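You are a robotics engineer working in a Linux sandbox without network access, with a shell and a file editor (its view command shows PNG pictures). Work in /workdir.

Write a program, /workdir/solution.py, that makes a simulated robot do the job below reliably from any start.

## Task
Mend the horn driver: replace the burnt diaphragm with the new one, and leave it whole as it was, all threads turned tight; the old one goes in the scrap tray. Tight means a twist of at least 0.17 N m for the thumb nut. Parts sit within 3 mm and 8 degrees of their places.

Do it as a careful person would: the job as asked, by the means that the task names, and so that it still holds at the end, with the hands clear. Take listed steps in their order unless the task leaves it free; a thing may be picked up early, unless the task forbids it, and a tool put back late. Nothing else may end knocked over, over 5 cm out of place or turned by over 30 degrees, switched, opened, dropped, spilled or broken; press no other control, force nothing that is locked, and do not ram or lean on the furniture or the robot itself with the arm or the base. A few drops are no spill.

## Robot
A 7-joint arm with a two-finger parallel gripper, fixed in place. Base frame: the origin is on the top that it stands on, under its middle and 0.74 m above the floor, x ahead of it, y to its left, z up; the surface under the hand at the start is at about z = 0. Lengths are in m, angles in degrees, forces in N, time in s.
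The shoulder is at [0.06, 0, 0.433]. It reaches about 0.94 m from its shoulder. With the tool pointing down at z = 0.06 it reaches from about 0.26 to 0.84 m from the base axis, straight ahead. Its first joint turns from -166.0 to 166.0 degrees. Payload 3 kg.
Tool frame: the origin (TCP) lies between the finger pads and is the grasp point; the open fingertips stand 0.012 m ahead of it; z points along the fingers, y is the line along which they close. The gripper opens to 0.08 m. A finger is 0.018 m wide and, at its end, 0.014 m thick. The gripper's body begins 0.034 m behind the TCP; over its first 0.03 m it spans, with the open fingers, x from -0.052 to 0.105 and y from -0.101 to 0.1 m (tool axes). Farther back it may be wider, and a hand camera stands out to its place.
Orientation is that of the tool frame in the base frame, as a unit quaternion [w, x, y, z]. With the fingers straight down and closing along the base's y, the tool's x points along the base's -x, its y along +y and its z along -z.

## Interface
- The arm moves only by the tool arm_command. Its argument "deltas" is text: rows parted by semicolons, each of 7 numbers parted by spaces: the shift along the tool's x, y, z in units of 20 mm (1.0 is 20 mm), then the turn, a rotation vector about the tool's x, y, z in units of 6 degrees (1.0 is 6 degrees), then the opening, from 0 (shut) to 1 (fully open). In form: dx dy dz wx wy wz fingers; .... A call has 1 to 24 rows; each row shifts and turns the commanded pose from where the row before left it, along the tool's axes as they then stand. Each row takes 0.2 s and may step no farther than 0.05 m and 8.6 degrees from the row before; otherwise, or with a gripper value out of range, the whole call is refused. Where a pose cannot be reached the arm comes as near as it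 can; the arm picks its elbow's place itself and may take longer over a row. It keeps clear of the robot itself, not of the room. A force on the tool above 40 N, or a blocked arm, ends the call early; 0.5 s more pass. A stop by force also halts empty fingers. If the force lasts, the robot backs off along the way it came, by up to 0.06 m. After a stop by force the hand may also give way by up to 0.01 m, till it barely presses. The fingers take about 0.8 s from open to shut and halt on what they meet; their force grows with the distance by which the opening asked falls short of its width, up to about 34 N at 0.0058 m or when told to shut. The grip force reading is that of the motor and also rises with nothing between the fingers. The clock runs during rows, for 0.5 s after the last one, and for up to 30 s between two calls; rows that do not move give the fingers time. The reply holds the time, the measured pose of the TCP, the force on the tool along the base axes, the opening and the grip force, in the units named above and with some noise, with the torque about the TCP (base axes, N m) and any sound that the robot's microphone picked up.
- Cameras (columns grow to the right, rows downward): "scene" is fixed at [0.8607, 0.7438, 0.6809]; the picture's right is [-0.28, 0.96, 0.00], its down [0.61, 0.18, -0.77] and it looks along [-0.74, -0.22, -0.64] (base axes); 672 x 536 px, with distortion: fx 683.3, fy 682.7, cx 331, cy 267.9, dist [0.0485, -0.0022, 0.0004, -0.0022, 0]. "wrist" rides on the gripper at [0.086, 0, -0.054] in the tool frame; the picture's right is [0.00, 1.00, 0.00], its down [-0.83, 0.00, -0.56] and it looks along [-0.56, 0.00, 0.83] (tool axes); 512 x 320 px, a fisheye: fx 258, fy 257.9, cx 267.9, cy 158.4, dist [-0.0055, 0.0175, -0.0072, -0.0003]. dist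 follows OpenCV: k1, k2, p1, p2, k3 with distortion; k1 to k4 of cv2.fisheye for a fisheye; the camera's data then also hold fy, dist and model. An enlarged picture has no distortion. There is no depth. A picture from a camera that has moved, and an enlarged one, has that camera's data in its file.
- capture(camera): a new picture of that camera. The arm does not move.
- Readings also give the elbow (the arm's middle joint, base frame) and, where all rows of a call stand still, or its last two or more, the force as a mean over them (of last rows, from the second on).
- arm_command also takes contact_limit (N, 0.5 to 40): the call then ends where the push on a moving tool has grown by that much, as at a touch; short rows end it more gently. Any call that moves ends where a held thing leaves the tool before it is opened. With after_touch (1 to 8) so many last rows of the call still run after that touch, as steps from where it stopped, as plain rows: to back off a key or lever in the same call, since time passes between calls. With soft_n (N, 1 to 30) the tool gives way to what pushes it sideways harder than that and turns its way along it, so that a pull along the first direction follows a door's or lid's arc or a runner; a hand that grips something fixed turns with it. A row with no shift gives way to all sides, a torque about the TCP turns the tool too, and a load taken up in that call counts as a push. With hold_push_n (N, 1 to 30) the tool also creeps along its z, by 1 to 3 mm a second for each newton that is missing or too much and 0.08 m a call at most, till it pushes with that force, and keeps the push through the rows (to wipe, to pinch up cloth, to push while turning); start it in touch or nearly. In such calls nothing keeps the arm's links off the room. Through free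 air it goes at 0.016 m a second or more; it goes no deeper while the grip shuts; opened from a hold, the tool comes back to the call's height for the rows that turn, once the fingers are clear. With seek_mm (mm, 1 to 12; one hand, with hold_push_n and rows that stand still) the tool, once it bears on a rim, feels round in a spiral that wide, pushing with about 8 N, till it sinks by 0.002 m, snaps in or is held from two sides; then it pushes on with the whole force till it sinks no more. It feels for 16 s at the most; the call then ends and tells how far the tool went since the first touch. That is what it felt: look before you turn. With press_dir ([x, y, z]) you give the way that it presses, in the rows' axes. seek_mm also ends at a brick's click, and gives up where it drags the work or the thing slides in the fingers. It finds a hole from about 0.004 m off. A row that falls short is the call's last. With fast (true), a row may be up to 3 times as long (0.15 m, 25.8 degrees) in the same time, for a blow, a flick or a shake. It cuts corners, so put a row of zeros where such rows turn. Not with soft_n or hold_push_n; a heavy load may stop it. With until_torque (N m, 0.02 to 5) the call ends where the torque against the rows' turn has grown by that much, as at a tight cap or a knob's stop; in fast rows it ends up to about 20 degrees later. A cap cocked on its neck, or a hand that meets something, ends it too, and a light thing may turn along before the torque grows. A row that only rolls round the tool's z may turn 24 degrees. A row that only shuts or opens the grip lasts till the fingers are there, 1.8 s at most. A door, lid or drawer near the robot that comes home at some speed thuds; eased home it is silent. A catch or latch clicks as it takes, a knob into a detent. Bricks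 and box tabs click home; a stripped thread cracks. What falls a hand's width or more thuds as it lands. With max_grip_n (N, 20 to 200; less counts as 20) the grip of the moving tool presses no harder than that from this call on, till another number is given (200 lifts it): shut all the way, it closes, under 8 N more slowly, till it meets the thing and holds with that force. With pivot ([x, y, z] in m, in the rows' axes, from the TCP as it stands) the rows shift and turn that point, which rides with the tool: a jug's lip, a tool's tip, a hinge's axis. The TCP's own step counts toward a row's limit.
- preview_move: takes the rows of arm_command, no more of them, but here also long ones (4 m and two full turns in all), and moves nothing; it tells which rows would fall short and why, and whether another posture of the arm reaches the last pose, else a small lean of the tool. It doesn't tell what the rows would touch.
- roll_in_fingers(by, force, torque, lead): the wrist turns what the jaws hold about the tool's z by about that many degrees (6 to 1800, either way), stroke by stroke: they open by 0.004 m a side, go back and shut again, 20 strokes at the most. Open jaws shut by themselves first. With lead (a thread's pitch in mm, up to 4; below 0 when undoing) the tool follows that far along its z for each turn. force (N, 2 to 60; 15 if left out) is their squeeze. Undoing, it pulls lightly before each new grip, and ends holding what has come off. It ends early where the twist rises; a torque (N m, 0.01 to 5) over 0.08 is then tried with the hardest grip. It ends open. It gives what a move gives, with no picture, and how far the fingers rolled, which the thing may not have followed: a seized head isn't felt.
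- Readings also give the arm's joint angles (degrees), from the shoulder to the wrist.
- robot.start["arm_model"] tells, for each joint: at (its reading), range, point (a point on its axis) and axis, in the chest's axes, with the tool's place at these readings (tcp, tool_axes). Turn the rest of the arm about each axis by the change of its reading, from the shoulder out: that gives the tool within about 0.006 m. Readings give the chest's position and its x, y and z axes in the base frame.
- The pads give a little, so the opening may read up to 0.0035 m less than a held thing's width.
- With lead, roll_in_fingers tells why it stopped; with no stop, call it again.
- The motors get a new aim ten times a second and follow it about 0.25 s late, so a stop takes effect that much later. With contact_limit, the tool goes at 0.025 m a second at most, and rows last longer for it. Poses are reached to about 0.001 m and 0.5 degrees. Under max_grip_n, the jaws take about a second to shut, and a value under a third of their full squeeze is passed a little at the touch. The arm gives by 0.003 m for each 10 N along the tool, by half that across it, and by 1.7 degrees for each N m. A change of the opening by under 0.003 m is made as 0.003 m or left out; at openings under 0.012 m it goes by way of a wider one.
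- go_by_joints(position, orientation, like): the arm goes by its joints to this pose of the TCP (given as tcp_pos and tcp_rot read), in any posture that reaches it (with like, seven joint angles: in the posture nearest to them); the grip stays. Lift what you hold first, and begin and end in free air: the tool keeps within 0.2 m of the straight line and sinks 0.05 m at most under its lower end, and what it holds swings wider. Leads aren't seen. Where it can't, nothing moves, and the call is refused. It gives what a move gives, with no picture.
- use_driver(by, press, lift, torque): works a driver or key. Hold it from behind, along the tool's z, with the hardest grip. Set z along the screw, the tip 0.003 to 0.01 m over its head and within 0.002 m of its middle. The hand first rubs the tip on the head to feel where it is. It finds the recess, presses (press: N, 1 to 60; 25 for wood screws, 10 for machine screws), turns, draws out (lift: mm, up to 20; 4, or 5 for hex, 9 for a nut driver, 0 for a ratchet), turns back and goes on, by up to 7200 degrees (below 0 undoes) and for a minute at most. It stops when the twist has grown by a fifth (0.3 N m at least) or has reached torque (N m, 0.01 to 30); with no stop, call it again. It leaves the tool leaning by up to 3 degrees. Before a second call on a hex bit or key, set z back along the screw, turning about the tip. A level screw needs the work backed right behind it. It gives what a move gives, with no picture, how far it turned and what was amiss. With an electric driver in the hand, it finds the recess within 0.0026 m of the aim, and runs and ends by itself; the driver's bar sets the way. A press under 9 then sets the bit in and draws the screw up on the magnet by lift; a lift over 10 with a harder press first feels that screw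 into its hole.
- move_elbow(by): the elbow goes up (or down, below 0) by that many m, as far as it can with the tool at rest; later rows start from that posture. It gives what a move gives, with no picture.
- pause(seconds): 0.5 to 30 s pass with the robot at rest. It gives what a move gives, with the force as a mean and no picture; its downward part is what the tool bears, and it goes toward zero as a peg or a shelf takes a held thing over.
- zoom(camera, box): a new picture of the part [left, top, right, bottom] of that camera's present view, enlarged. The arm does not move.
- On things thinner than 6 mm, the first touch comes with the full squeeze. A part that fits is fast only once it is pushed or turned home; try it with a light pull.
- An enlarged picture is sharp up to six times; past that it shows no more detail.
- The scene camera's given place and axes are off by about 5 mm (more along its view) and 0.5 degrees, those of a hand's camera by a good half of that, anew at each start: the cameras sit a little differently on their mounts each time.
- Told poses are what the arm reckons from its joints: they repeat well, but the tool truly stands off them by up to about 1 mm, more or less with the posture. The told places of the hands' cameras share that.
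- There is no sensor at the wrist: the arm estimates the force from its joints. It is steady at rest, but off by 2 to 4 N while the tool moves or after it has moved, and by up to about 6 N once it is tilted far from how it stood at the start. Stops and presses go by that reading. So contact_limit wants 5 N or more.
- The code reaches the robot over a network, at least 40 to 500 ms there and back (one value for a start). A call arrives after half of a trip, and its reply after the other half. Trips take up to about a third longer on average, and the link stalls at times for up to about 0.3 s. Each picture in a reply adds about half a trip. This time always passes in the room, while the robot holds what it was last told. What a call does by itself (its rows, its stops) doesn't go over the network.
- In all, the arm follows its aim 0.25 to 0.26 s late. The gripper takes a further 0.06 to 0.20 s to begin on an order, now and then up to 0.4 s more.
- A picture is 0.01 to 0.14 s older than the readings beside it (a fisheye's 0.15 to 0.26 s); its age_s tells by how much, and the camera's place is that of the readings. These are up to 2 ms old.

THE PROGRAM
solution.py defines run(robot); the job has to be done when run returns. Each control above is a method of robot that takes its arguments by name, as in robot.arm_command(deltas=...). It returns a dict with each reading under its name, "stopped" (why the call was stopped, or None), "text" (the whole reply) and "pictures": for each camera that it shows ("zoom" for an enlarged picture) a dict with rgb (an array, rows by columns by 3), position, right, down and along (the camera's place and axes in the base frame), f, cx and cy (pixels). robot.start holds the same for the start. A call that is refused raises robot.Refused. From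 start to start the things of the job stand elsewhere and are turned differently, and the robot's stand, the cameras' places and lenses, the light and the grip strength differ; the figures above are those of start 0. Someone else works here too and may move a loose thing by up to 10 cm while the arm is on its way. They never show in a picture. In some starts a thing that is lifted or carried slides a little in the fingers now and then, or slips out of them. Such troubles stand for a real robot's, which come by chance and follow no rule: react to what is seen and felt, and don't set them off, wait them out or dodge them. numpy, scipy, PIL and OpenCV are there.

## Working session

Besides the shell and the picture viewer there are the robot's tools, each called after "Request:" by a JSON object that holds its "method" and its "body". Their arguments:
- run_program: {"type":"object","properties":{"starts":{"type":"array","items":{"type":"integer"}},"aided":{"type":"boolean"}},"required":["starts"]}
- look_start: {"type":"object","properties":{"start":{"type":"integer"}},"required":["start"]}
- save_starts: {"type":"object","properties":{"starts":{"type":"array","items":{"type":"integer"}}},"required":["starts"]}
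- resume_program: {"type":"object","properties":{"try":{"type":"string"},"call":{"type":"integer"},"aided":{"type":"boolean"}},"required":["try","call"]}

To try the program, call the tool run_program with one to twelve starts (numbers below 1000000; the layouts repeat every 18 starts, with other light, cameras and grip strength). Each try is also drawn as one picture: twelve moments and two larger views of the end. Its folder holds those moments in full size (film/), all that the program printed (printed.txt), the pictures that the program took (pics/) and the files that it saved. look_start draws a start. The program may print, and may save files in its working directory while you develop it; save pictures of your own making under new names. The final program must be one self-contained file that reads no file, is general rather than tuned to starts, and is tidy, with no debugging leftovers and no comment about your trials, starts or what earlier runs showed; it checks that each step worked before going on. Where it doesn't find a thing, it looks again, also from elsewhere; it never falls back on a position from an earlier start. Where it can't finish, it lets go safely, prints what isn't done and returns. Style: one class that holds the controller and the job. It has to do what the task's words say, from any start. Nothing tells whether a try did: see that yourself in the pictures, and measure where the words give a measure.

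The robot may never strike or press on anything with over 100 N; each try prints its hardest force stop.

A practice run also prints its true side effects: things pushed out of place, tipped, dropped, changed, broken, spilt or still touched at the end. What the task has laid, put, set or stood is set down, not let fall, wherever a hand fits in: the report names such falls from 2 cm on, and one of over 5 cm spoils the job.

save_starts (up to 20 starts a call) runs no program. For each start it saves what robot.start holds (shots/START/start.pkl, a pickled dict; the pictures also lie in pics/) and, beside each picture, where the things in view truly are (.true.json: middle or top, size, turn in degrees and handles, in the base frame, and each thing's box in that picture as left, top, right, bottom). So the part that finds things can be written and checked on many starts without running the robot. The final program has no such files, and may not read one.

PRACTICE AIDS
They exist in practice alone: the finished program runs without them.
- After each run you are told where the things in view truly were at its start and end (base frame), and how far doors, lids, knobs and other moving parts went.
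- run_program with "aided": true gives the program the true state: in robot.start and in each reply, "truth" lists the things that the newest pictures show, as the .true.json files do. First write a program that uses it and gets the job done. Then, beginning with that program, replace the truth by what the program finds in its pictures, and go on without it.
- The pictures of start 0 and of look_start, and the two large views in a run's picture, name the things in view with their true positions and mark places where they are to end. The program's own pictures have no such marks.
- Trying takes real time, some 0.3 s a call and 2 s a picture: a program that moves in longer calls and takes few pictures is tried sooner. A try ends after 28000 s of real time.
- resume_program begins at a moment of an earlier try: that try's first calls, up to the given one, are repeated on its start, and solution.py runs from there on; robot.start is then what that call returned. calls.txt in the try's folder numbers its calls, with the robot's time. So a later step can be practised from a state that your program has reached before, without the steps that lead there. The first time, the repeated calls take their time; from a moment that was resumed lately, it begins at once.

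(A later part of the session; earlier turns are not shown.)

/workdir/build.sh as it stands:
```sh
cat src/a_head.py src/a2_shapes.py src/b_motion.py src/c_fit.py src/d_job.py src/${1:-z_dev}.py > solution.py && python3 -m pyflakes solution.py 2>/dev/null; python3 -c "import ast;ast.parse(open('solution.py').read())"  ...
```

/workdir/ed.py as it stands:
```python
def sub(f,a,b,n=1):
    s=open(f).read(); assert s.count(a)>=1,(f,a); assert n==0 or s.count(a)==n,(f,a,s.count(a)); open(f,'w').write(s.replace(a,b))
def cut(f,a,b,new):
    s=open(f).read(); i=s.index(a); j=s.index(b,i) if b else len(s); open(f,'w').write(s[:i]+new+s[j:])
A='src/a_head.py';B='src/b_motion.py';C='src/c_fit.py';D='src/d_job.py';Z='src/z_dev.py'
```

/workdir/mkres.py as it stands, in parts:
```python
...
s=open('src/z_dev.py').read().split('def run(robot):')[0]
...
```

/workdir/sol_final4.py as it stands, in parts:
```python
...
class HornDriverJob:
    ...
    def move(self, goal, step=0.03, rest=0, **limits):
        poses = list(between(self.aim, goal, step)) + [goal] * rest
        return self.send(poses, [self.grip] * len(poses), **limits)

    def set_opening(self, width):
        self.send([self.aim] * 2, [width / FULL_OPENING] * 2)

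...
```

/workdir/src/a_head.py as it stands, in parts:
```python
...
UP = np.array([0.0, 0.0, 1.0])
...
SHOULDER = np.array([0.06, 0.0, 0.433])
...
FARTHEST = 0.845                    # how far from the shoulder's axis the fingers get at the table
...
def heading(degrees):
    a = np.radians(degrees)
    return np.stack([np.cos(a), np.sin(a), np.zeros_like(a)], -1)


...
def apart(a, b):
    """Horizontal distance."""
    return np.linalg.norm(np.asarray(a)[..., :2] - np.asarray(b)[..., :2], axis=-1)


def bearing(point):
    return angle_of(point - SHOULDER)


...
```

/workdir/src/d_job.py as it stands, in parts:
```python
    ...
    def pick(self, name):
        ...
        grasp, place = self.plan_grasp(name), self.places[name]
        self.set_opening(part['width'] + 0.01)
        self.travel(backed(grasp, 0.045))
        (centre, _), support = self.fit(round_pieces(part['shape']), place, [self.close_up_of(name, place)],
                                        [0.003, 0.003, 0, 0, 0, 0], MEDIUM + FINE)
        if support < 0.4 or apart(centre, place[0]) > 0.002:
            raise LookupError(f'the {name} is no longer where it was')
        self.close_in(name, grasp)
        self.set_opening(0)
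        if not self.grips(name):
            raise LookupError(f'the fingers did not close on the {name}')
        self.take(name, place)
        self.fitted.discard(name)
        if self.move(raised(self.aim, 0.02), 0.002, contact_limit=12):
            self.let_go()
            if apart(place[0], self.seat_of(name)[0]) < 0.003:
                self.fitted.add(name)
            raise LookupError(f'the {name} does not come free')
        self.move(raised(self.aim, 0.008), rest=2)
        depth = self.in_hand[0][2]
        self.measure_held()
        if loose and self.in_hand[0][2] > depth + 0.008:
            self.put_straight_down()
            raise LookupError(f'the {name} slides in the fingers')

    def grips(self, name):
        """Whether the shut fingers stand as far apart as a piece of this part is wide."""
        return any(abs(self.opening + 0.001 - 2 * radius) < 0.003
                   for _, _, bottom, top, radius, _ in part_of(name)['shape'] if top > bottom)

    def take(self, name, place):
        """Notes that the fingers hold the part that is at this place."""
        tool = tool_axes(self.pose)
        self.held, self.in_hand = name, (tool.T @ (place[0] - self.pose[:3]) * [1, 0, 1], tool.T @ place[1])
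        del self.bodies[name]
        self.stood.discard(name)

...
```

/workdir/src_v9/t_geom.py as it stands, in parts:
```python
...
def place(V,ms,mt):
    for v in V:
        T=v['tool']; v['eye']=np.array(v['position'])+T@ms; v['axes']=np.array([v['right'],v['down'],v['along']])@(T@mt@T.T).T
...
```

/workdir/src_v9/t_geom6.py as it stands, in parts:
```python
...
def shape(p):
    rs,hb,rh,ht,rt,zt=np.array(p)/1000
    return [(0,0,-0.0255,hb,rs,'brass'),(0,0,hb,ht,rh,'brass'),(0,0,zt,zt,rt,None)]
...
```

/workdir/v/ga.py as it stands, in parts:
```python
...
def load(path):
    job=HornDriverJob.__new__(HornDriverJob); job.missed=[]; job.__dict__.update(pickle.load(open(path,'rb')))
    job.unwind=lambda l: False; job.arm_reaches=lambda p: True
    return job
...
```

```bash
cd /workdir && python3 - <<'E'
from ed import *
sub(D,"""        self.set_opening(0)
        if not self.grips(name):
            raise LookupError(f'the fingers did not close on the {name}')
        self.take(name, place)
""","""        self.set_opening(0)
        if apart(place[0], SHOULDER) > FARTHEST:            # a hold on the near side only draws it nearer
            inward = 0.002 * UP - 0.028 * heading(bearing(place[0]))
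            self.move(self.aim + np.r_[inward, 0, 0, 0], 0.003, contact_limit=8)
            raise LookupError(f'the {name} lay too far off to be lifted')
        if not self.grips(name):
            raise LookupError(f'the fingers did not close on the {name}')
        self.take(name, place)
""")
E
sh build.sh z_res; awk 'length>110' src/[a-d]*.py
```

```text
1683 solution.py
    def keep(tag,v): data.setdefault(tag,[]).append(({k:x for k,x in v.items() if k not in('image','hsv')},j.pose.copy(),j.aim.copy()))
                    poses.append(backed(pose_of(new,az+t,lean),z)); costs.append(l+100*z+(0.02*abs(az+t-j.aim[3]) if prev is None else 0.5*abs(abs(wrap(az+t-prev))-120)))
```

Request:
{"method": "resume_program", "body": {"try": "073_start1051", "call": 239, "aided": true}}

```text
start 1051: the program ran to its end; ended at 633 s after 88 calls; force stops 0; side effects: none; picture: runs/075_start1051/film.png
truly, at the start (base frame, m): new diaphragm middle [0.24, 0.752, 0.007], turned -69.0 degrees; driver cover middle [0.281, 0.5, 0.063], turned -90.0 degrees; thumb nut middle [0.326, 0.5, 0.073], turned -90.0 degrees; thumb nut middle [0.257, 0.54, 0.073], turned -90.0 degrees; thumb nut middle [0.257, 0.46, 0.073], turned -90.0 degrees; scrap top [0.3, 0.2, 0.004], turned -94.0 degrees; scrap tray middle [0.3, 0.2, 0.014], turned -94.0 degrees
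truly, at the end (base frame, m): new diaphragm middle [0.28, 0.499, 0.056], turned -90.0 degrees; driver cover middle [0.003, 0.519, 0.011], turned -94.0 degrees; thumb nut middle [0.115, 0.62, 0.016], turned 105.0 degrees; thumb nut middle [0.124, 0.534, 0.016], turned 93.0 degrees; thumb nut middle [0.131, 0.446, 0.016], turned 113.0 degrees; burnt diaphragm middle [0.296, 0.2, 0.011], turned -119.0 degrees; scrap top [0.3, 0.2, 0.004], turned -94.0 degrees; driver magnet middle [0.281, 0.499, 0.033], turned -90.0 degrees; cork rest middle [0.208, 0.669, 0.009], turned -49.0 degrees; driver leaflet middle [0.555, 0.511, 0.133], turned -106.0 degrees; scrap tray middle [0.3, 0.2, 0.014], turned -94.0 degrees
[2 496s] == step put_on new diaphragm
[9 503s] loose new diaphragm [270.8 831.9   8.5] yaw -64.8 tilt 0.1 sup 0.98 true [271. 832.   7.] yaw -65.0 tilt 0
[10 503s] tabs True 
[11 503s] grasp new diaphragm [266.  813.7  16.6] turn-az 179 lean [34.  -8.9] gap 12.8
Setback: the new diaphragm lay too far off to be lifted.
[30 539s] loose new diaphragm [264.  804.3   8.2] yaw -65.1 tilt 0.5 sup 0.97 true [265. 805.   7.] yaw -65.0 tilt 0
[31 539s] tabs True 
[32 539s] grasp new diaphragm [262.8 799.4  16.9] turn-az 179 lean [29.  -7.3] gap 12.6
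[42 565s] take new diaphragm precheck 0.82 open 0.0508 grip 44.0 F [-1.0, 1.3, 2.1]
[45 569s] held new diaphragm [0.1 0.6 8.9] lean [  1.1 -29.6] yaw 44.2 sup 0.97 open 0.0508
Setback: the new diaphragm sits askew in the fingers.
[51 581s] lower new diaphragm [ 67.2 699.3  16.5] turn-az 180 lean [24.  0.] above 1.9 miss [-0.3  0.3  0.2]
[54 584s] tabs True 
[54 584s] shows new diaphragm [ 66.4 701.8   8.5] yaw -50.8 tilt 0.0 sup 0.98 true [ 67. 702.   7.] yaw -51.0 tilt 0
[57 587s] tabs True 
[57 587s] shows new diaphragm [ 66.5 701.8   8.5] yaw -50.6 tilt 0.0 sup 0.99 true [ 67. 702.   7.] yaw -51.0 tilt 0
[58 587s] grasp new diaphragm [ 66.5 701.8  16.5] turn-az 130 lean [ 0. -0.] gap 20.5
[67 602s] take new diaphragm precheck 0.98 open 0.0512 grip 43.9 F [-0.9, 0.9, 1.3]
[70 606s] held new diaphragm [-0.1  0.4  6.7] lean [ 0. -0.] yaw 89.4 sup 0.97 open 0.0512
[74 613s] driver [280.  498.3   0. ] yaw 30.0 tilt 0.0 sup 0.72 pins 60 true [281. 499.  33.] yaw -90.0 tilt 0
[77 616s] held new diaphragm [-0.3  0.6  7.1] lean [0.1 0. ] yaw 89.4 sup 0.99 open 0.0512
[83 627s] lower new diaphragm [280.3 498.9  64.8] turn-az 114 lean [0. 0.] above 0.1 miss [-0.4  0.3 -0.1]
[88 632s] driver [280.  498.5   0. ] yaw 29.7 tilt 0.0 sup 0.81 pins 60 true [281. 499.  33.] yaw -90.0 tilt 0
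[88 632s] tabs True
```

```bash
cd /workdir && python3 mkres.py 073_start1051 180 "job.fitted.discard(BURNT);;job.note(BURNT,(np.array([0.3,0.3,0.06]),np.eye(3)));;job.attempt(job.scrap_burnt)" && sh build.sh z_res
```

```text
1684 solution.py
```

Request:
{"method": "resume_program", "body": {"try": "072_start1051", "call": 208, "aided": true}}

```text
start 1051: the program ran to its end; ended at 508 s after 48 calls; force stops 0; side effects: none; picture: runs/076_start1051/film.png
truly, at the start (base frame, m): new diaphragm middle [0.24, 0.752, 0.007], turned -69.0 degrees; driver cover middle [0.281, 0.5, 0.063], turned -90.0 degrees; thumb nut middle [0.326, 0.5, 0.073], turned -90.0 degrees; thumb nut middle [0.257, 0.54, 0.073], turned -90.0 degrees; thumb nut middle [0.257, 0.46, 0.073], turned -90.0 degrees; scrap top [0.3, 0.2, 0.004], turned -94.0 degrees; scrap tray middle [0.3, 0.2, 0.014], turned -94.0 degrees
truly, at the end (base frame, m): new diaphragm middle [0.24, 0.752, 0.007], turned -69.0 degrees; driver cover middle [0.008, 0.442, 0.011], turned -96.0 degrees; thumb nut middle [0.065, 0.546, 0.016], turned 119.0 degrees; thumb nut middle [0.14, 0.576, 0.016], turned 80.0 degrees; thumb nut middle [0.12, 0.49, 0.016], turned 109.0 degrees; burnt diaphragm middle [0.298, 0.2, 0.011], turned -88.0 degrees; scrap top [0.3, 0.2, 0.004], turned -94.0 degrees; scrap tray middle [0.3, 0.2, 0.014], turned -94.0 degrees; driver magnet middle [0.28, 0.5, 0.033], turned -90.0 degrees; driver leaflet middle [0.555, 0.511, 0.133], turned -106.0 degrees
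[2 444s] == step scrap_burnt
[5 447s] tray True (array([297., 201.,   4.]), 84)
[14 457s] loose burnt diaphragm [313.3 342.1   9.6] yaw -81.3 tilt 0.1 sup 0.93 true [314. 343.   7.] yaw -81.0 tilt 0
[22 469s] loose burnt diaphragm [313.3 342.1   9.2] yaw -81.3 tilt 0.1 sup 0.93 true [314. 343.   7.] yaw -81.0 tilt 0
[24 469s] grasp burnt diaphragm [313.4 342.1  17.2] turn-az 95 lean [-0.1  0.1] gap 19.4
[30 484s] take burnt diaphragm precheck 0.87 open 0.0502 grip 44.5 F [-0.4, 0.7, 0.0]
[33 488s] held burnt diaphragm [-0.3  0.2  8.7] lean [-0.1 -0. ] yaw 129.7 sup 0.97 open 0.0502
[39 498s] lower burnt diaphragm [297.2 200.5  21.2] turn-az 100 lean [-0.1  0. ] above 4.6 miss [-0.2 -0.2  0. ]
[42 502s] shows burnt diaphragm [296.7 200.2  12.5] yaw -88.0 tilt 0.0 sup 0.95 true [298. 200.  11.] yaw -88.0 tilt 0
[45 505s] tray True (array([299., 201.,   4.]), 84)
[48 507s] shows burnt diaphragm [296.1 200.2  12.5] yaw -87.9 tilt 0.0 sup 0.93 true [298. 200.  11.] yaw -88.0 tilt 0
```

```bash
cd /workdir && sh build.sh z_final && awk 'length>110' solution.py | wc -l; cp solution.py sol_final5.py; rm -rf src_v10; cp -r src src_v10; diff sol_final4.py sol_final5.py
cat > tabs.py <<'E'
"""Montage: last close-up of the blue diaphragm on the magnet, per try."""
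import sys, glob, json, numpy as np, cv2
from PIL import Image, ImageDraw
runs=sorted(glob.glob('runs/%s_start*'%sys.argv[1])); ims=[]
for r in runs:
    best=None
    for f in sorted(glob.glob(r+'/pics/*zoom.png')):
        d=json.load(open(f[:-3]+'json')); a=np.array(Image.open(f).convert('RGB'))
        h=cv2.cvtColor(a.astype(np.float32)/255,cv2.COLOR_RGB2HSV); H,W=a.shape[:2]
        m=((h[...,0]>195)&(h[...,0]<260)&(h[...,1]>0.25)&(h[...,2]>0.1))[H//3:3*H//4,W//3:2*W//3]
        if m.mean()>0.12: best=f
    im=Image.open(best).convert('RGB') if best else Image.new('RGB',(300,300)); im.thumbnail((300,300))
    ImageDraw.Draw(im).text((4,4),r.split('start')[1]+' '+(best or '')[-12:-9],fill=(255,255,0))
    e=Image.open(r+'/film.png').convert('RGB').crop((640,600,1280,1000)).resize((300,188))
    ims.append((im,e))
W=Image.new('RGB',(300*6,490*2))
for i,(im,e) in enumerate(ims): W.paste(im,(300*(i%6),490*(i//6))); W.paste(e,(300*(i%6),490*(i//6)+300))
W.save('v/tabs_%s.png'%sys.argv[1])
E
python3 tabs.py 072
```

```text
1567 solution.py
0
18a19
> FARTHEST = 0.845                    # how far from the shoulder's axis the fingers get at the table
967c968
<             if score > 0.55:
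---
>             if score > 0.65:
1142c1143
<         """The best pose at which to close the fingers round a part."""
---
>         """The best pose at which to close the fingers round a part, or round the near side of a far one."""
1152a1154
>         beyond = np.clip(apart(centre, SHOULDER) - FARTHEST, 0, part['width'] / 4) * heading(bearing(centre))
1163a1166
>                 near_side = centre - tool @ (beyond @ tool * [1, 0, 1])
1165c1168
<                     pose = pose_with(centre - tool @ [aside, 0, part['depth'] + ahead], tool)
---
>                     pose = pose_with(near_side - tool @ [aside, 0, part['depth'] + ahead], tool)
1170a1174
>             self.bodies.pop('cork', None)                   # if it is still in the way, it is seen anew
1201a1206,1209
>         if apart(place[0], SHOULDER) > FARTHEST:            # a hold on the near side only draws it nearer
>             inward = 0.002 * UP - 0.028 * heading(bearing(place[0]))
>             self.move(self.aim + np.r_[inward, 0, 0, 0], 0.003, contact_limit=8)
>             raise LookupError(f'the {name} lay too far off to be lifted')
```

View /workdir/v/tabs_072.png

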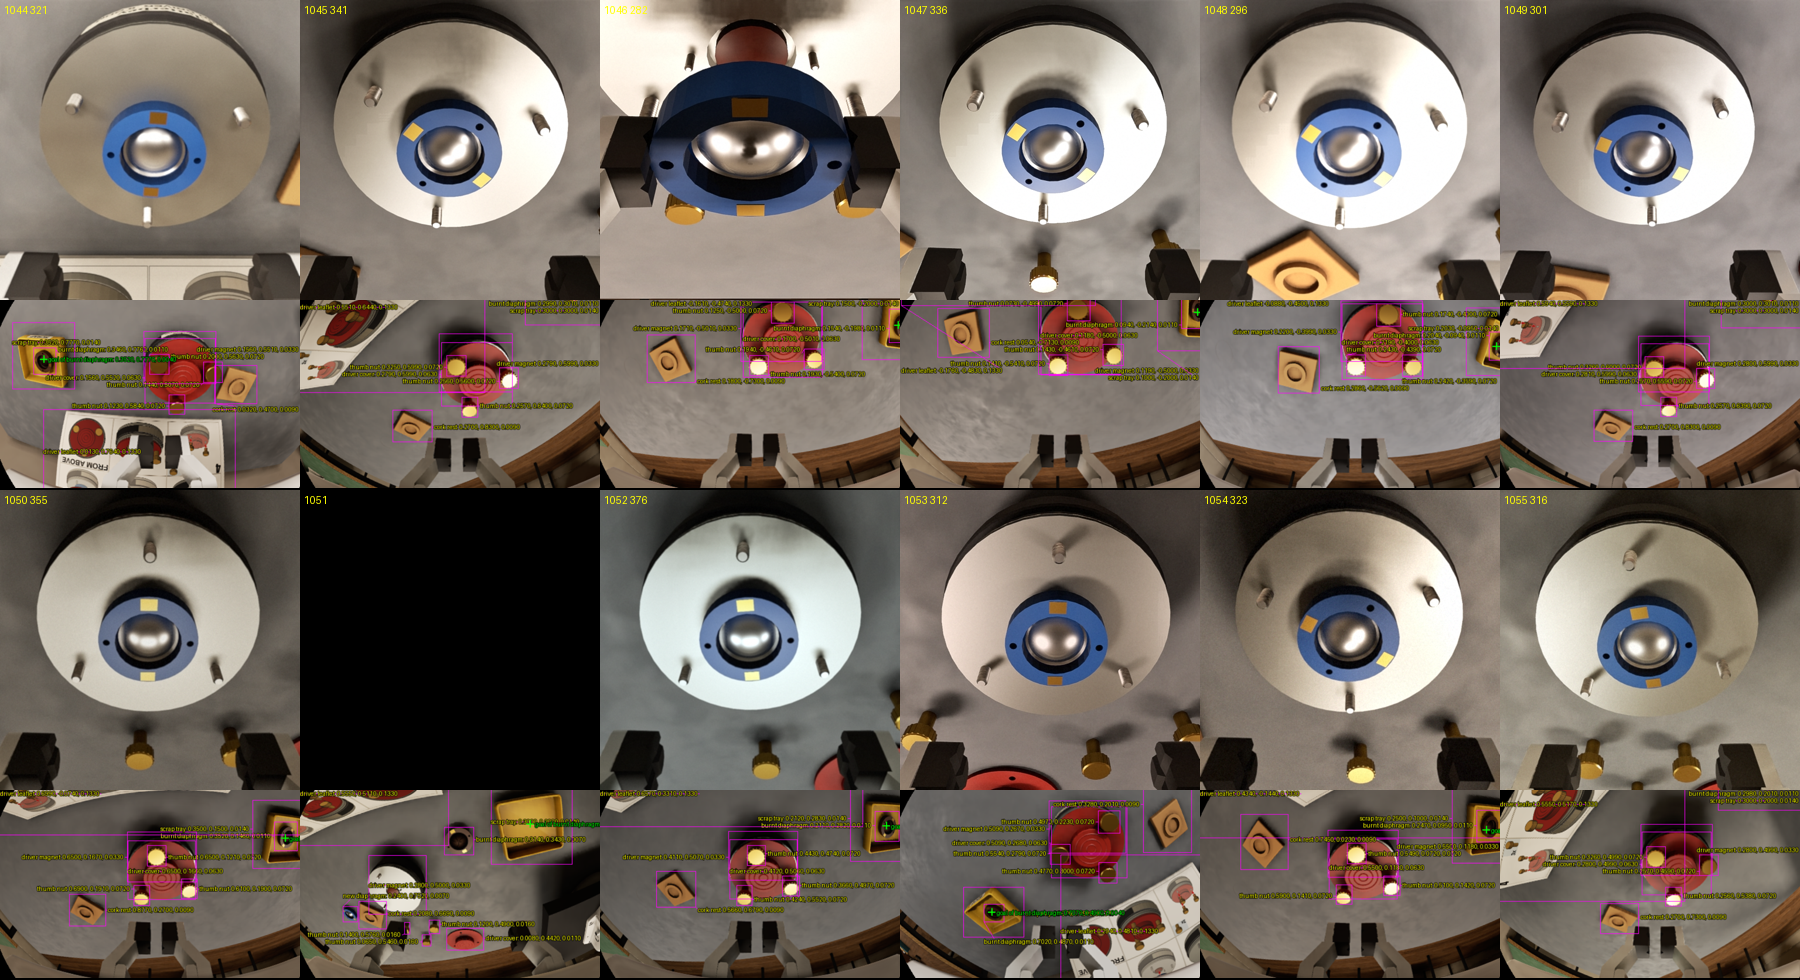

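Request:
{"method": "run_program", "body": {"starts": [1056,1057,1058,1059,1060,1061,1062,1063,1064,1065,1066,1067]}}

```text
start 1056: the program ran to its end; ended at 1509 s after 637 calls; force stops 0; side effects: none; picture: runs/077_start1056/film.png
truly, at the start (base frame, m): new diaphragm middle [0.105, 0.757, 0.013], turned 5.0 degrees; driver cover middle [0.281, 0.6, 0.063], turned -90.0 degrees; thumb nut middle [0.326, 0.6, 0.073], turned -90.0 degrees; thumb nut middle [0.257, 0.64, 0.073], turned -90.0 degrees; thumb nut middle [0.257, 0.56, 0.073], turned -90.0 degrees; scrap top [0.3, 0.3, 0.004], turned -94.0 degrees
truly, at the end (base frame, m): driver cover middle [0.279, 0.599, 0.063], turned -89.0 degrees; thumb nut middle [0.255, 0.638, 0.072], turned 172.0 degrees; thumb nut middle [0.325, 0.6, 0.072], turned 158.0 degrees; thumb nut middle [0.257, 0.559, 0.072], turned -162.0 degrees; burnt diaphragm middle [0.3, 0.3, 0.011], turned -69.0 degrees; scrap top [0.3, 0.3, 0.004], turned -94.0 degrees; driver magnet middle [0.279, 0.599, 0.033], turned -89.0 degrees; driver leaflet middle [0.562, 0.602, 0.133], turned -88.0 degrees; cork rest middle [0.14, 0.804, 0.009], turned -55.0 degrees; scrap tray middle [0.3, 0.3, 0.014], turned -94.0 degrees
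Setback: the fingers did not close on the first nut.
Setback: the third nut sits askew in the fingers.
Setback: the third nut sits askew in the fingers.
Setback: the arm was stopped on its way: out of reach, approached as far as the arm can.
The driver is mended.

start 1057: the program ran to its end; ended at 1317 s after 538 calls; force stops 0; side effects: none; picture: runs/077_start1057/film.png
truly, at the start (base frame, m): new diaphragm middle [0.825, 0.157, 0.011], turned 131.0 degrees; driver cover middle [0.65, 0.17, 0.063], turned -180.0 degrees; thumb nut middle [0.65, 0.124, 0.073], turned -180.0 degrees; thumb nut middle [0.69, 0.193, 0.073], turned -180.0 degrees; thumb nut middle [0.61, 0.193, 0.073], turned -180.0 degrees; scrap top [0.35, 0.15, 0.004], turned 176.0 degrees; driver leaflet middle [0.582, -0.104, 0.133], turned 172.0 degrees; scrap tray middle [0.35, 0.15, 0.014], turned 176.0 degrees; driver magnet middle [0.65, 0.17, 0.033], turned -180.0 degrees; cork rest middle [0.786, 0.1, 0.009], turned 178.0 degrees
truly, at the end (base frame, m): driver cover middle [0.648, 0.169, 0.063], turned 180.0 degrees; thumb nut middle [0.648, 0.123, 0.072], turned 81.0 degrees; thumb nut middle [0.688, 0.192, 0.072], turned 86.0 degrees; thumb nut middle [0.609, 0.192, 0.072], turned 75.0 degrees; burnt diaphragm middle [0.35, 0.148, 0.011], turned -153.0 degrees; scrap top [0.35, 0.15, 0.004], turned 176.0 degrees; driver magnet middle [0.648, 0.169, 0.033], turned 180.0 degrees; cork rest middle [0.786, 0.1, 0.009], turned 178.0 degrees; driver leaflet middle [0.582, -0.104, 0.133], turned 172.0 degrees; scrap tray middle [0.35, 0.15, 0.014], turned 176.0 degrees
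Setback: the new diaphragm sits askew in the fingers.
The driver is mended.

start 1058: the program ran to its end; ended at 1196 s after 546 calls; force stops 0; side effects: none; picture: runs/077_start1058/film.png
truly, at the start (base frame, m): new diaphragm middle [0.609, 0.414, 0.007], turned 26.0 degrees; driver cover middle [0.481, 0.438, 0.063], turned -135.0 degrees; thumb nut middle [0.513, 0.406, 0.073], turned -135.0 degrees; thumb nut middle [0.493, 0.483, 0.073], turned -135.0 degrees; thumb nut middle [0.436, 0.427, 0.073], turned -135.0 degrees; scrap top [0.283, 0.212, 0.004], turned -139.0 degrees; driver leaflet middle [0.716, 0.237, 0.133], turned -131.0 degrees; driver magnet middle [0.481, 0.438, 0.033], turned -135.0 degrees; scrap tray middle [0.283, 0.212, 0.014], turned -139.0 degrees
truly, at the end (base frame, m): driver cover middle [0.48, 0.438, 0.063], turned -135.0 degrees; thumb nut middle [0.512, 0.405, 0.072], turned 124.0 degrees; thumb nut middle [0.492, 0.483, 0.072], turned 125.0 degrees; thumb nut middle [0.436, 0.427, 0.072], turned 114.0 degrees; burnt diaphragm middle [0.283, 0.212, 0.011], turned -106.0 degrees; scrap top [0.283, 0.212, 0.004], turned -139.0 degrees; driver magnet middle [0.48, 0.438, 0.033], turned -135.0 degrees; driver leaflet middle [0.716, 0.237, 0.133], turned -131.0 degrees; cork rest middle [0.636, 0.608, 0.009], turned -127.0 degrees; scrap tray middle [0.283, 0.212, 0.014], turned -139.0 degrees
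The driver is mended.

start 1059: the program ran to its end; ended at 1286 s after 524 calls; force stops 0; side effects: none; picture: runs/077_start1059/film.png
truly, at the start (base frame, m): new diaphragm middle [0.603, 0.432, 0.007], turned -149.0 degrees; driver cover middle [0.623, 0.297, 0.063], turned -135.0 degrees; thumb nut middle [0.655, 0.265, 0.073], turned -135.0 degrees; thumb nut middle [0.634, 0.342, 0.073], turned -135.0 degrees; thumb nut middle [0.578, 0.285, 0.073], turned -135.0 degrees; scrap top [0.424, 0.071, 0.004], turned -139.0 degrees; scrap tray middle [0.424, 0.071, 0.014], turned -139.0 degrees; driver leaflet middle [0.737, 0.08, 0.133], turned -123.0 degrees; driver magnet middle [0.622, 0.297, 0.033], turned -135.0 degrees
truly, at the end (base frame, m): driver cover middle [0.624, 0.295, 0.063], turned -135.0 degrees; thumb nut middle [0.655, 0.263, 0.072], turned 122.0 degrees; thumb nut middle [0.635, 0.34, 0.072], turned 112.0 degrees; thumb nut middle [0.578, 0.284, 0.072], turned 131.0 degrees; burnt diaphragm middle [0.424, 0.071, 0.011], turned -164.0 degrees; scrap top [0.424, 0.071, 0.004], turned -139.0 degrees; driver magnet middle [0.622, 0.296, 0.033], turned -135.0 degrees; driver leaflet middle [0.737, 0.08, 0.133], turned -123.0 degrees; cork rest middle [0.778, 0.467, 0.009], turned -127.0 degrees; scrap tray middle [0.424, 0.071, 0.014], turned -139.0 degrees
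The driver is mended.

start 1060: the program ran to its end; ended at 1141 s after 517 calls; force stops 0; side effects: none; picture: runs/077_start1060/film.png
truly, at the start (base frame, m): new diaphragm middle [0.783, 0.179, 0.007], turned 59.0 degrees; driver cover middle [0.65, 0.17, 0.063], turned -180.0 degrees; thumb nut middle [0.65, 0.124, 0.073], turned -180.0 degrees; thumb nut middle [0.69, 0.193, 0.073], turned -180.0 degrees; thumb nut middle [0.61, 0.193, 0.073], turned -180.0 degrees; scrap top [0.35, 0.15, 0.004], turned 176.0 degrees; scrap tray middle [0.35, 0.15, 0.014], turned 176.0 degrees
truly, at the end (base frame, m): driver cover middle [0.65, 0.169, 0.063], turned -179.0 degrees; thumb nut middle [0.65, 0.124, 0.072], turned 77.0 degrees; thumb nut middle [0.689, 0.193, 0.072], turned 85.0 degrees; thumb nut middle [0.609, 0.192, 0.072], turned 83.0 degrees; burnt diaphragm middle [0.35, 0.15, 0.011], turned -153.0 degrees; scrap top [0.35, 0.15, 0.004], turned 176.0 degrees; driver magnet middle [0.649, 0.17, 0.033], turned -179.0 degrees; driver leaflet middle [0.535, -0.096, 0.133], turned -179.0 degrees; cork rest middle [0.88, 0.18, 0.009], turned -172.0 degrees; scrap tray middle [0.35, 0.15, 0.014], turned 176.0 degrees
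The driver is mended.

start 1061: the program ran to its end; ended at 1186 s after 508 calls; force stops 0; side effects: none; picture: runs/077_start1061/film.png
truly, at the start (base frame, m): new diaphragm middle [0.668, -0.19, 0.007], turned -52.0 degrees; driver cover middle [0.438, -0.128, 0.063], turned 135.0 degrees; thumb nut middle [0.406, -0.16, 0.073], turned 135.0 degrees; thumb nut middle [0.483, -0.139, 0.073], turned 135.0 degrees; thumb nut middle [0.427, -0.083, 0.073], turned 135.0 degrees; scrap top [0.212, 0.071, 0.004], turned 131.0 degrees; driver magnet middle [0.438, -0.127, 0.033], turned 135.0 degrees; scrap tray middle [0.212, 0.071, 0.014], turned 131.0 degrees; cork rest middle [0.616, -0.145, 0.009], turned 141.0 degrees
truly, at the end (base frame, m): driver cover middle [0.436, -0.127, 0.063], turned 134.0 degrees; thumb nut middle [0.404, -0.159, 0.072], turned 32.0 degrees; thumb nut middle [0.481, -0.14, 0.072], turned 9.0 degrees; thumb nut middle [0.426, -0.083, 0.072], turned -53.0 degrees; burnt diaphragm middle [0.212, 0.075, 0.011], turned 176.0 degrees; scrap top [0.212, 0.071, 0.004], turned 131.0 degrees; driver magnet middle [0.437, -0.127, 0.033], turned 134.0 degrees; cork rest middle [0.616, -0.145, 0.009], turned 141.0 degrees; driver leaflet middle [0.274, -0.346, 0.133], turned 118.0 degrees; scrap tray middle [0.212, 0.071, 0.014], turned 131.0 degrees
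The driver is mended.

start 1062: the program ran to its end; ended at 1219 s after 532 calls; force stops 0; side effects: none; picture: runs/077_start1062/film.png
truly, at the start (base frame, m): new diaphragm middle [0.026, 0.519, 0.017], turned -152.0 degrees; driver cover middle [0.155, 0.552, 0.063], turned 45.0 degrees; thumb nut middle [0.123, 0.584, 0.073], turned 45.0 degrees; thumb nut middle [0.144, 0.507, 0.073], turned 45.0 degrees; thumb nut middle [0.2, 0.563, 0.073], turned 45.0 degrees; scrap top [0.354, 0.778, 0.004], turned 41.0 degrees; cork rest middle [0.031, 0.47, 0.009], turned 44.0 degrees; driver magnet middle [0.156, 0.552, 0.033], turned 45.0 degrees; driver leaflet middle [0.013, 0.764, 0.133], turned 50.0 degrees
truly, at the end (base frame, m): driver cover middle [0.157, 0.553, 0.063], turned 46.0 degrees; thumb nut middle [0.123, 0.584, 0.072], turned -117.0 degrees; thumb nut middle [0.145, 0.507, 0.072], turned -123.0 degrees; thumb nut middle [0.2, 0.564, 0.072], turned -73.0 degrees; burnt diaphragm middle [0.34, 0.778, 0.011], turned -53.0 degrees; scrap top [0.348, 0.777, 0.004], turned 41.0 degrees; driver magnet middle [0.156, 0.552, 0.033], turned 46.0 degrees; cork rest middle [0.032, 0.47, 0.009], turned 44.0 degrees; driver leaflet middle [0.013, 0.764, 0.133], turned 50.0 degrees; scrap tray middle [0.348, 0.777, 0.014], turned 41.0 degrees
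Setback: the new diaphragm sits askew in the fingers.
The driver is mended.

start 1063: the program ran to its end; ended at 1387 s after 603 calls; force stops 0; side effects: none; picture: runs/077_start1063/film.png
truly, at the start (base frame, m): new diaphragm middle [0.228, 0.715, 0.007], turned -153.0 degrees; driver cover middle [0.281, 0.6, 0.063], turned -90.0 degrees; thumb nut middle [0.326, 0.6, 0.073], turned -90.0 degrees; thumb nut middle [0.257, 0.64, 0.073], turned -90.0 degrees; thumb nut middle [0.257, 0.56, 0.073], turned -90.0 degrees; scrap top [0.3, 0.3, 0.004], turned -94.0 degrees; scrap tray middle [0.3, 0.3, 0.014], turned -94.0 degrees; driver magnet middle [0.28, 0.6, 0.033], turned -90.0 degrees
truly, at the end (base frame, m): driver cover middle [0.282, 0.599, 0.063], turned -91.0 degrees; thumb nut middle [0.327, 0.598, 0.072], turned 168.0 degrees; thumb nut middle [0.259, 0.639, 0.072], turned -96.0 degrees; thumb nut middle [0.258, 0.559, 0.072], turned 173.0 degrees; burnt diaphragm middle [0.302, 0.301, 0.011], turned -69.0 degrees; scrap top [0.3, 0.3, 0.004], turned -94.0 degrees; driver magnet middle [0.281, 0.599, 0.033], turned -91.0 degrees; driver leaflet middle [0.551, 0.644, 0.133], turned -105.0 degrees; cork rest middle [0.27, 0.83, 0.009], turned -82.0 degrees; scrap tray middle [0.3, 0.3, 0.014], turned -94.0 degrees
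Setback: this hold on the new diaphragm does not suit its seat.
Setback: this hold on the new diaphragm does not suit its seat.
The driver is mended.

start 1064: the program ran to its end; ended at 1290 s after 552 calls; force stops 0; side effects: none; picture: runs/077_start1064/film.png
truly, at the start (base frame, m): new diaphragm middle [0.044, -0.591, 0.007], turned 165.0 degrees; driver cover middle [0.17, -0.5, 0.063], turned 90.0 degrees; thumb nut middle [0.124, -0.5, 0.073], turned 90.0 degrees; thumb nut middle [0.193, -0.54, 0.073], turned 90.0 degrees; thumb nut middle [0.193, -0.46, 0.073], turned 90.0 degrees; scrap top [0.15, -0.2, 0.004], turned 86.0 degrees; driver magnet middle [0.17, -0.5, 0.033], turned 90.0 degrees; scrap tray middle [0.15, -0.2, 0.014], turned 86.0 degrees; driver leaflet middle [-0.161, -0.474, 0.133], turned 90.0 degrees; cork rest middle [0.18, -0.73, 0.009], turned 98.0 degrees
truly, at the end (base frame, m): driver cover middle [0.17, -0.501, 0.063], turned 89.0 degrees; thumb nut middle [0.124, -0.499, 0.072], turned -6.0 degrees; thumb nut middle [0.193, -0.54, 0.072], turned -16.0 degrees; thumb nut middle [0.194, -0.461, 0.072], turned 89.0 degrees; burnt diaphragm middle [0.158, -0.197, 0.011], turned 62.0 degrees; scrap top [0.15, -0.2, 0.004], turned 86.0 degrees; driver magnet middle [0.17, -0.5, 0.033], turned 89.0 degrees; cork rest middle [0.18, -0.73, 0.009], turned 98.0 degrees; driver leaflet middle [-0.161, -0.474, 0.133], turned 90.0 degrees; scrap tray middle [0.15, -0.2, 0.014], turned 86.0 degrees
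Setback: the new diaphragm is no longer where it was.
The driver is mended.

start 1065: the program ran to its end; ended at 1402 s after 561 calls; force stops 0; side effects: none; picture: runs/077_start1065/film.png
truly, at the start (base frame, m): new diaphragm middle [0.067, -0.777, 0.011], turned 39.0 degrees; driver cover middle [0.12, -0.5, 0.063], turned 90.0 degrees; thumb nut middle [0.074, -0.5, 0.073], turned 90.0 degrees; thumb nut middle [0.143, -0.54, 0.073], turned 90.0 degrees; thumb nut middle [0.143, -0.46, 0.073], turned 90.0 degrees; scrap top [0.1, -0.2, 0.004], turned 86.0 degrees; driver magnet middle [0.12, -0.5, 0.033], turned 90.0 degrees; driver leaflet middle [-0.176, -0.483, 0.133], turned 97.0 degrees; cork rest middle [0.054, -0.713, 0.009], turned 78.0 degrees; scrap tray middle [0.1, -0.2, 0.014], turned 86.0 degrees
truly, at the end (base frame, m): driver cover middle [0.119, -0.499, 0.063], turned 88.0 degrees; thumb nut middle [0.073, -0.498, 0.072], turned -6.0 degrees; thumb nut middle [0.141, -0.54, 0.072], turned 5.0 degrees; thumb nut middle [0.143, -0.46, 0.072], turned 84.0 degrees; burnt diaphragm middle [0.1, -0.214, 0.011], turned -177.0 degrees; scrap top [0.1, -0.2, 0.004], turned 86.0 degrees; driver magnet middle [0.119, -0.5, 0.033], turned 88.0 degrees; cork rest middle [0.054, -0.713, 0.009], turned 78.0 degrees; driver leaflet middle [-0.176, -0.483, 0.133], turned 97.0 degrees; scrap tray middle [0.1, -0.2, 0.014], turned 86.0 degrees
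Setback: the new diaphragm sits askew in the fingers.
The driver is mended.

start 1066: the program ran to its end; ended at 1138 s after 523 calls; force stops 0; side effects: none; picture: runs/077_start1066/film.png
truly, at the start (base frame, m): new diaphragm middle [0.321, -0.637, 0.007], turned -81.0 degrees; driver cover middle [0.22, -0.4, 0.063], turned 90.0 degrees; thumb nut middle [0.174, -0.4, 0.073], turned 90.0 degrees; thumb nut middle [0.243, -0.44, 0.073], turned 90.0 degrees; thumb nut middle [0.243, -0.36, 0.073], turned 90.0 degrees; scrap top [0.2, -0.1, 0.004], turned 86.0 degrees; driver leaflet middle [-0.088, -0.45, 0.133], turned 95.0 degrees; driver magnet middle [0.22, -0.4, 0.033], turned 90.0 degrees
truly, at the end (base frame, m): driver cover middle [0.219, -0.4, 0.063], turned 89.0 degrees; thumb nut middle [0.174, -0.399, 0.072], turned -11.0 degrees; thumb nut middle [0.242, -0.44, 0.072], turned 11.0 degrees; thumb nut middle [0.243, -0.361, 0.072], turned -1.0 degrees; burnt diaphragm middle [0.205, -0.096, 0.011], turned -118.0 degrees; scrap top [0.201, -0.1, 0.004], turned 86.0 degrees; driver magnet middle [0.22, -0.4, 0.033], turned 89.0 degrees; cork rest middle [0.286, -0.561, 0.009], turned 72.0 degrees; driver leaflet middle [-0.088, -0.45, 0.133], turned 95.0 degrees; scrap tray middle [0.201, -0.1, 0.014], turned 86.0 degrees
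The driver is mended.

start 1067: the program ran to its end; ended at 1196 s after 515 calls; force stops 0; side effects: none; picture: runs/077_start1067/film.png
truly, at the start (base frame, m): new diaphragm middle [0.421, 0.581, 0.007], turned -163.0 degrees; driver cover middle [0.28, 0.6, 0.063], turned -90.0 degrees; thumb nut middle [0.326, 0.6, 0.073], turned -90.0 degrees; thumb nut middle [0.257, 0.64, 0.073], turned -90.0 degrees; thumb nut middle [0.257, 0.56, 0.073], turned -90.0 degrees; scrap top [0.3, 0.3, 0.004], turned -94.0 degrees; scrap tray middle [0.3, 0.3, 0.014], turned -94.0 degrees; driver magnet middle [0.28, 0.6, 0.033], turned -90.0 degrees; driver leaflet middle [0.594, 0.559, 0.133], turned -98.0 degrees
truly, at the end (base frame, m): driver cover middle [0.28, 0.601, 0.063], turned -91.0 degrees; thumb nut middle [0.326, 0.599, 0.072], turned 165.0 degrees; thumb nut middle [0.258, 0.64, 0.072], turned -93.0 degrees; thumb nut middle [0.257, 0.561, 0.072], turned -162.0 degrees; burnt diaphragm middle [0.299, 0.301, 0.011], turned -68.0 degrees; scrap top [0.3, 0.3, 0.004], turned -94.0 degrees; driver magnet middle [0.28, 0.6, 0.033], turned -91.0 degrees; driver leaflet middle [0.594, 0.559, 0.133], turned -98.0 degrees; cork rest middle [0.27, 0.83, 0.009], turned -82.0 degrees; scrap tray middle [0.3, 0.3, 0.014], turned -94.0 degrees
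The driver is mended.
```

```bash
cd /workdir && cmp solution.py sol_final5.py && echo same && sed -i 's/m.mean()>0.12/0.07<m.mean()/' tabs.py && python3 tabs.py 077 && python3 - <<'E'
import glob
from PIL import Image, ImageDraw
runs=sorted(glob.glob('/workdir/runs/077_start*'))
W=Image.new('RGB',(480*4,360*3))
for i,r in enumerate(runs):
    e=Image.open(r+'/film.png').convert('RGB').crop((53,600,587,1000)).resize((480,360)); ImageDraw.Draw(e).text((4,4),r[-4:],fill=(0,255,255)); W.paste(e,(480*(i%4),360*(i//4)))
W.save('/workdir/v/end077.png')
E
```

```text
same
```

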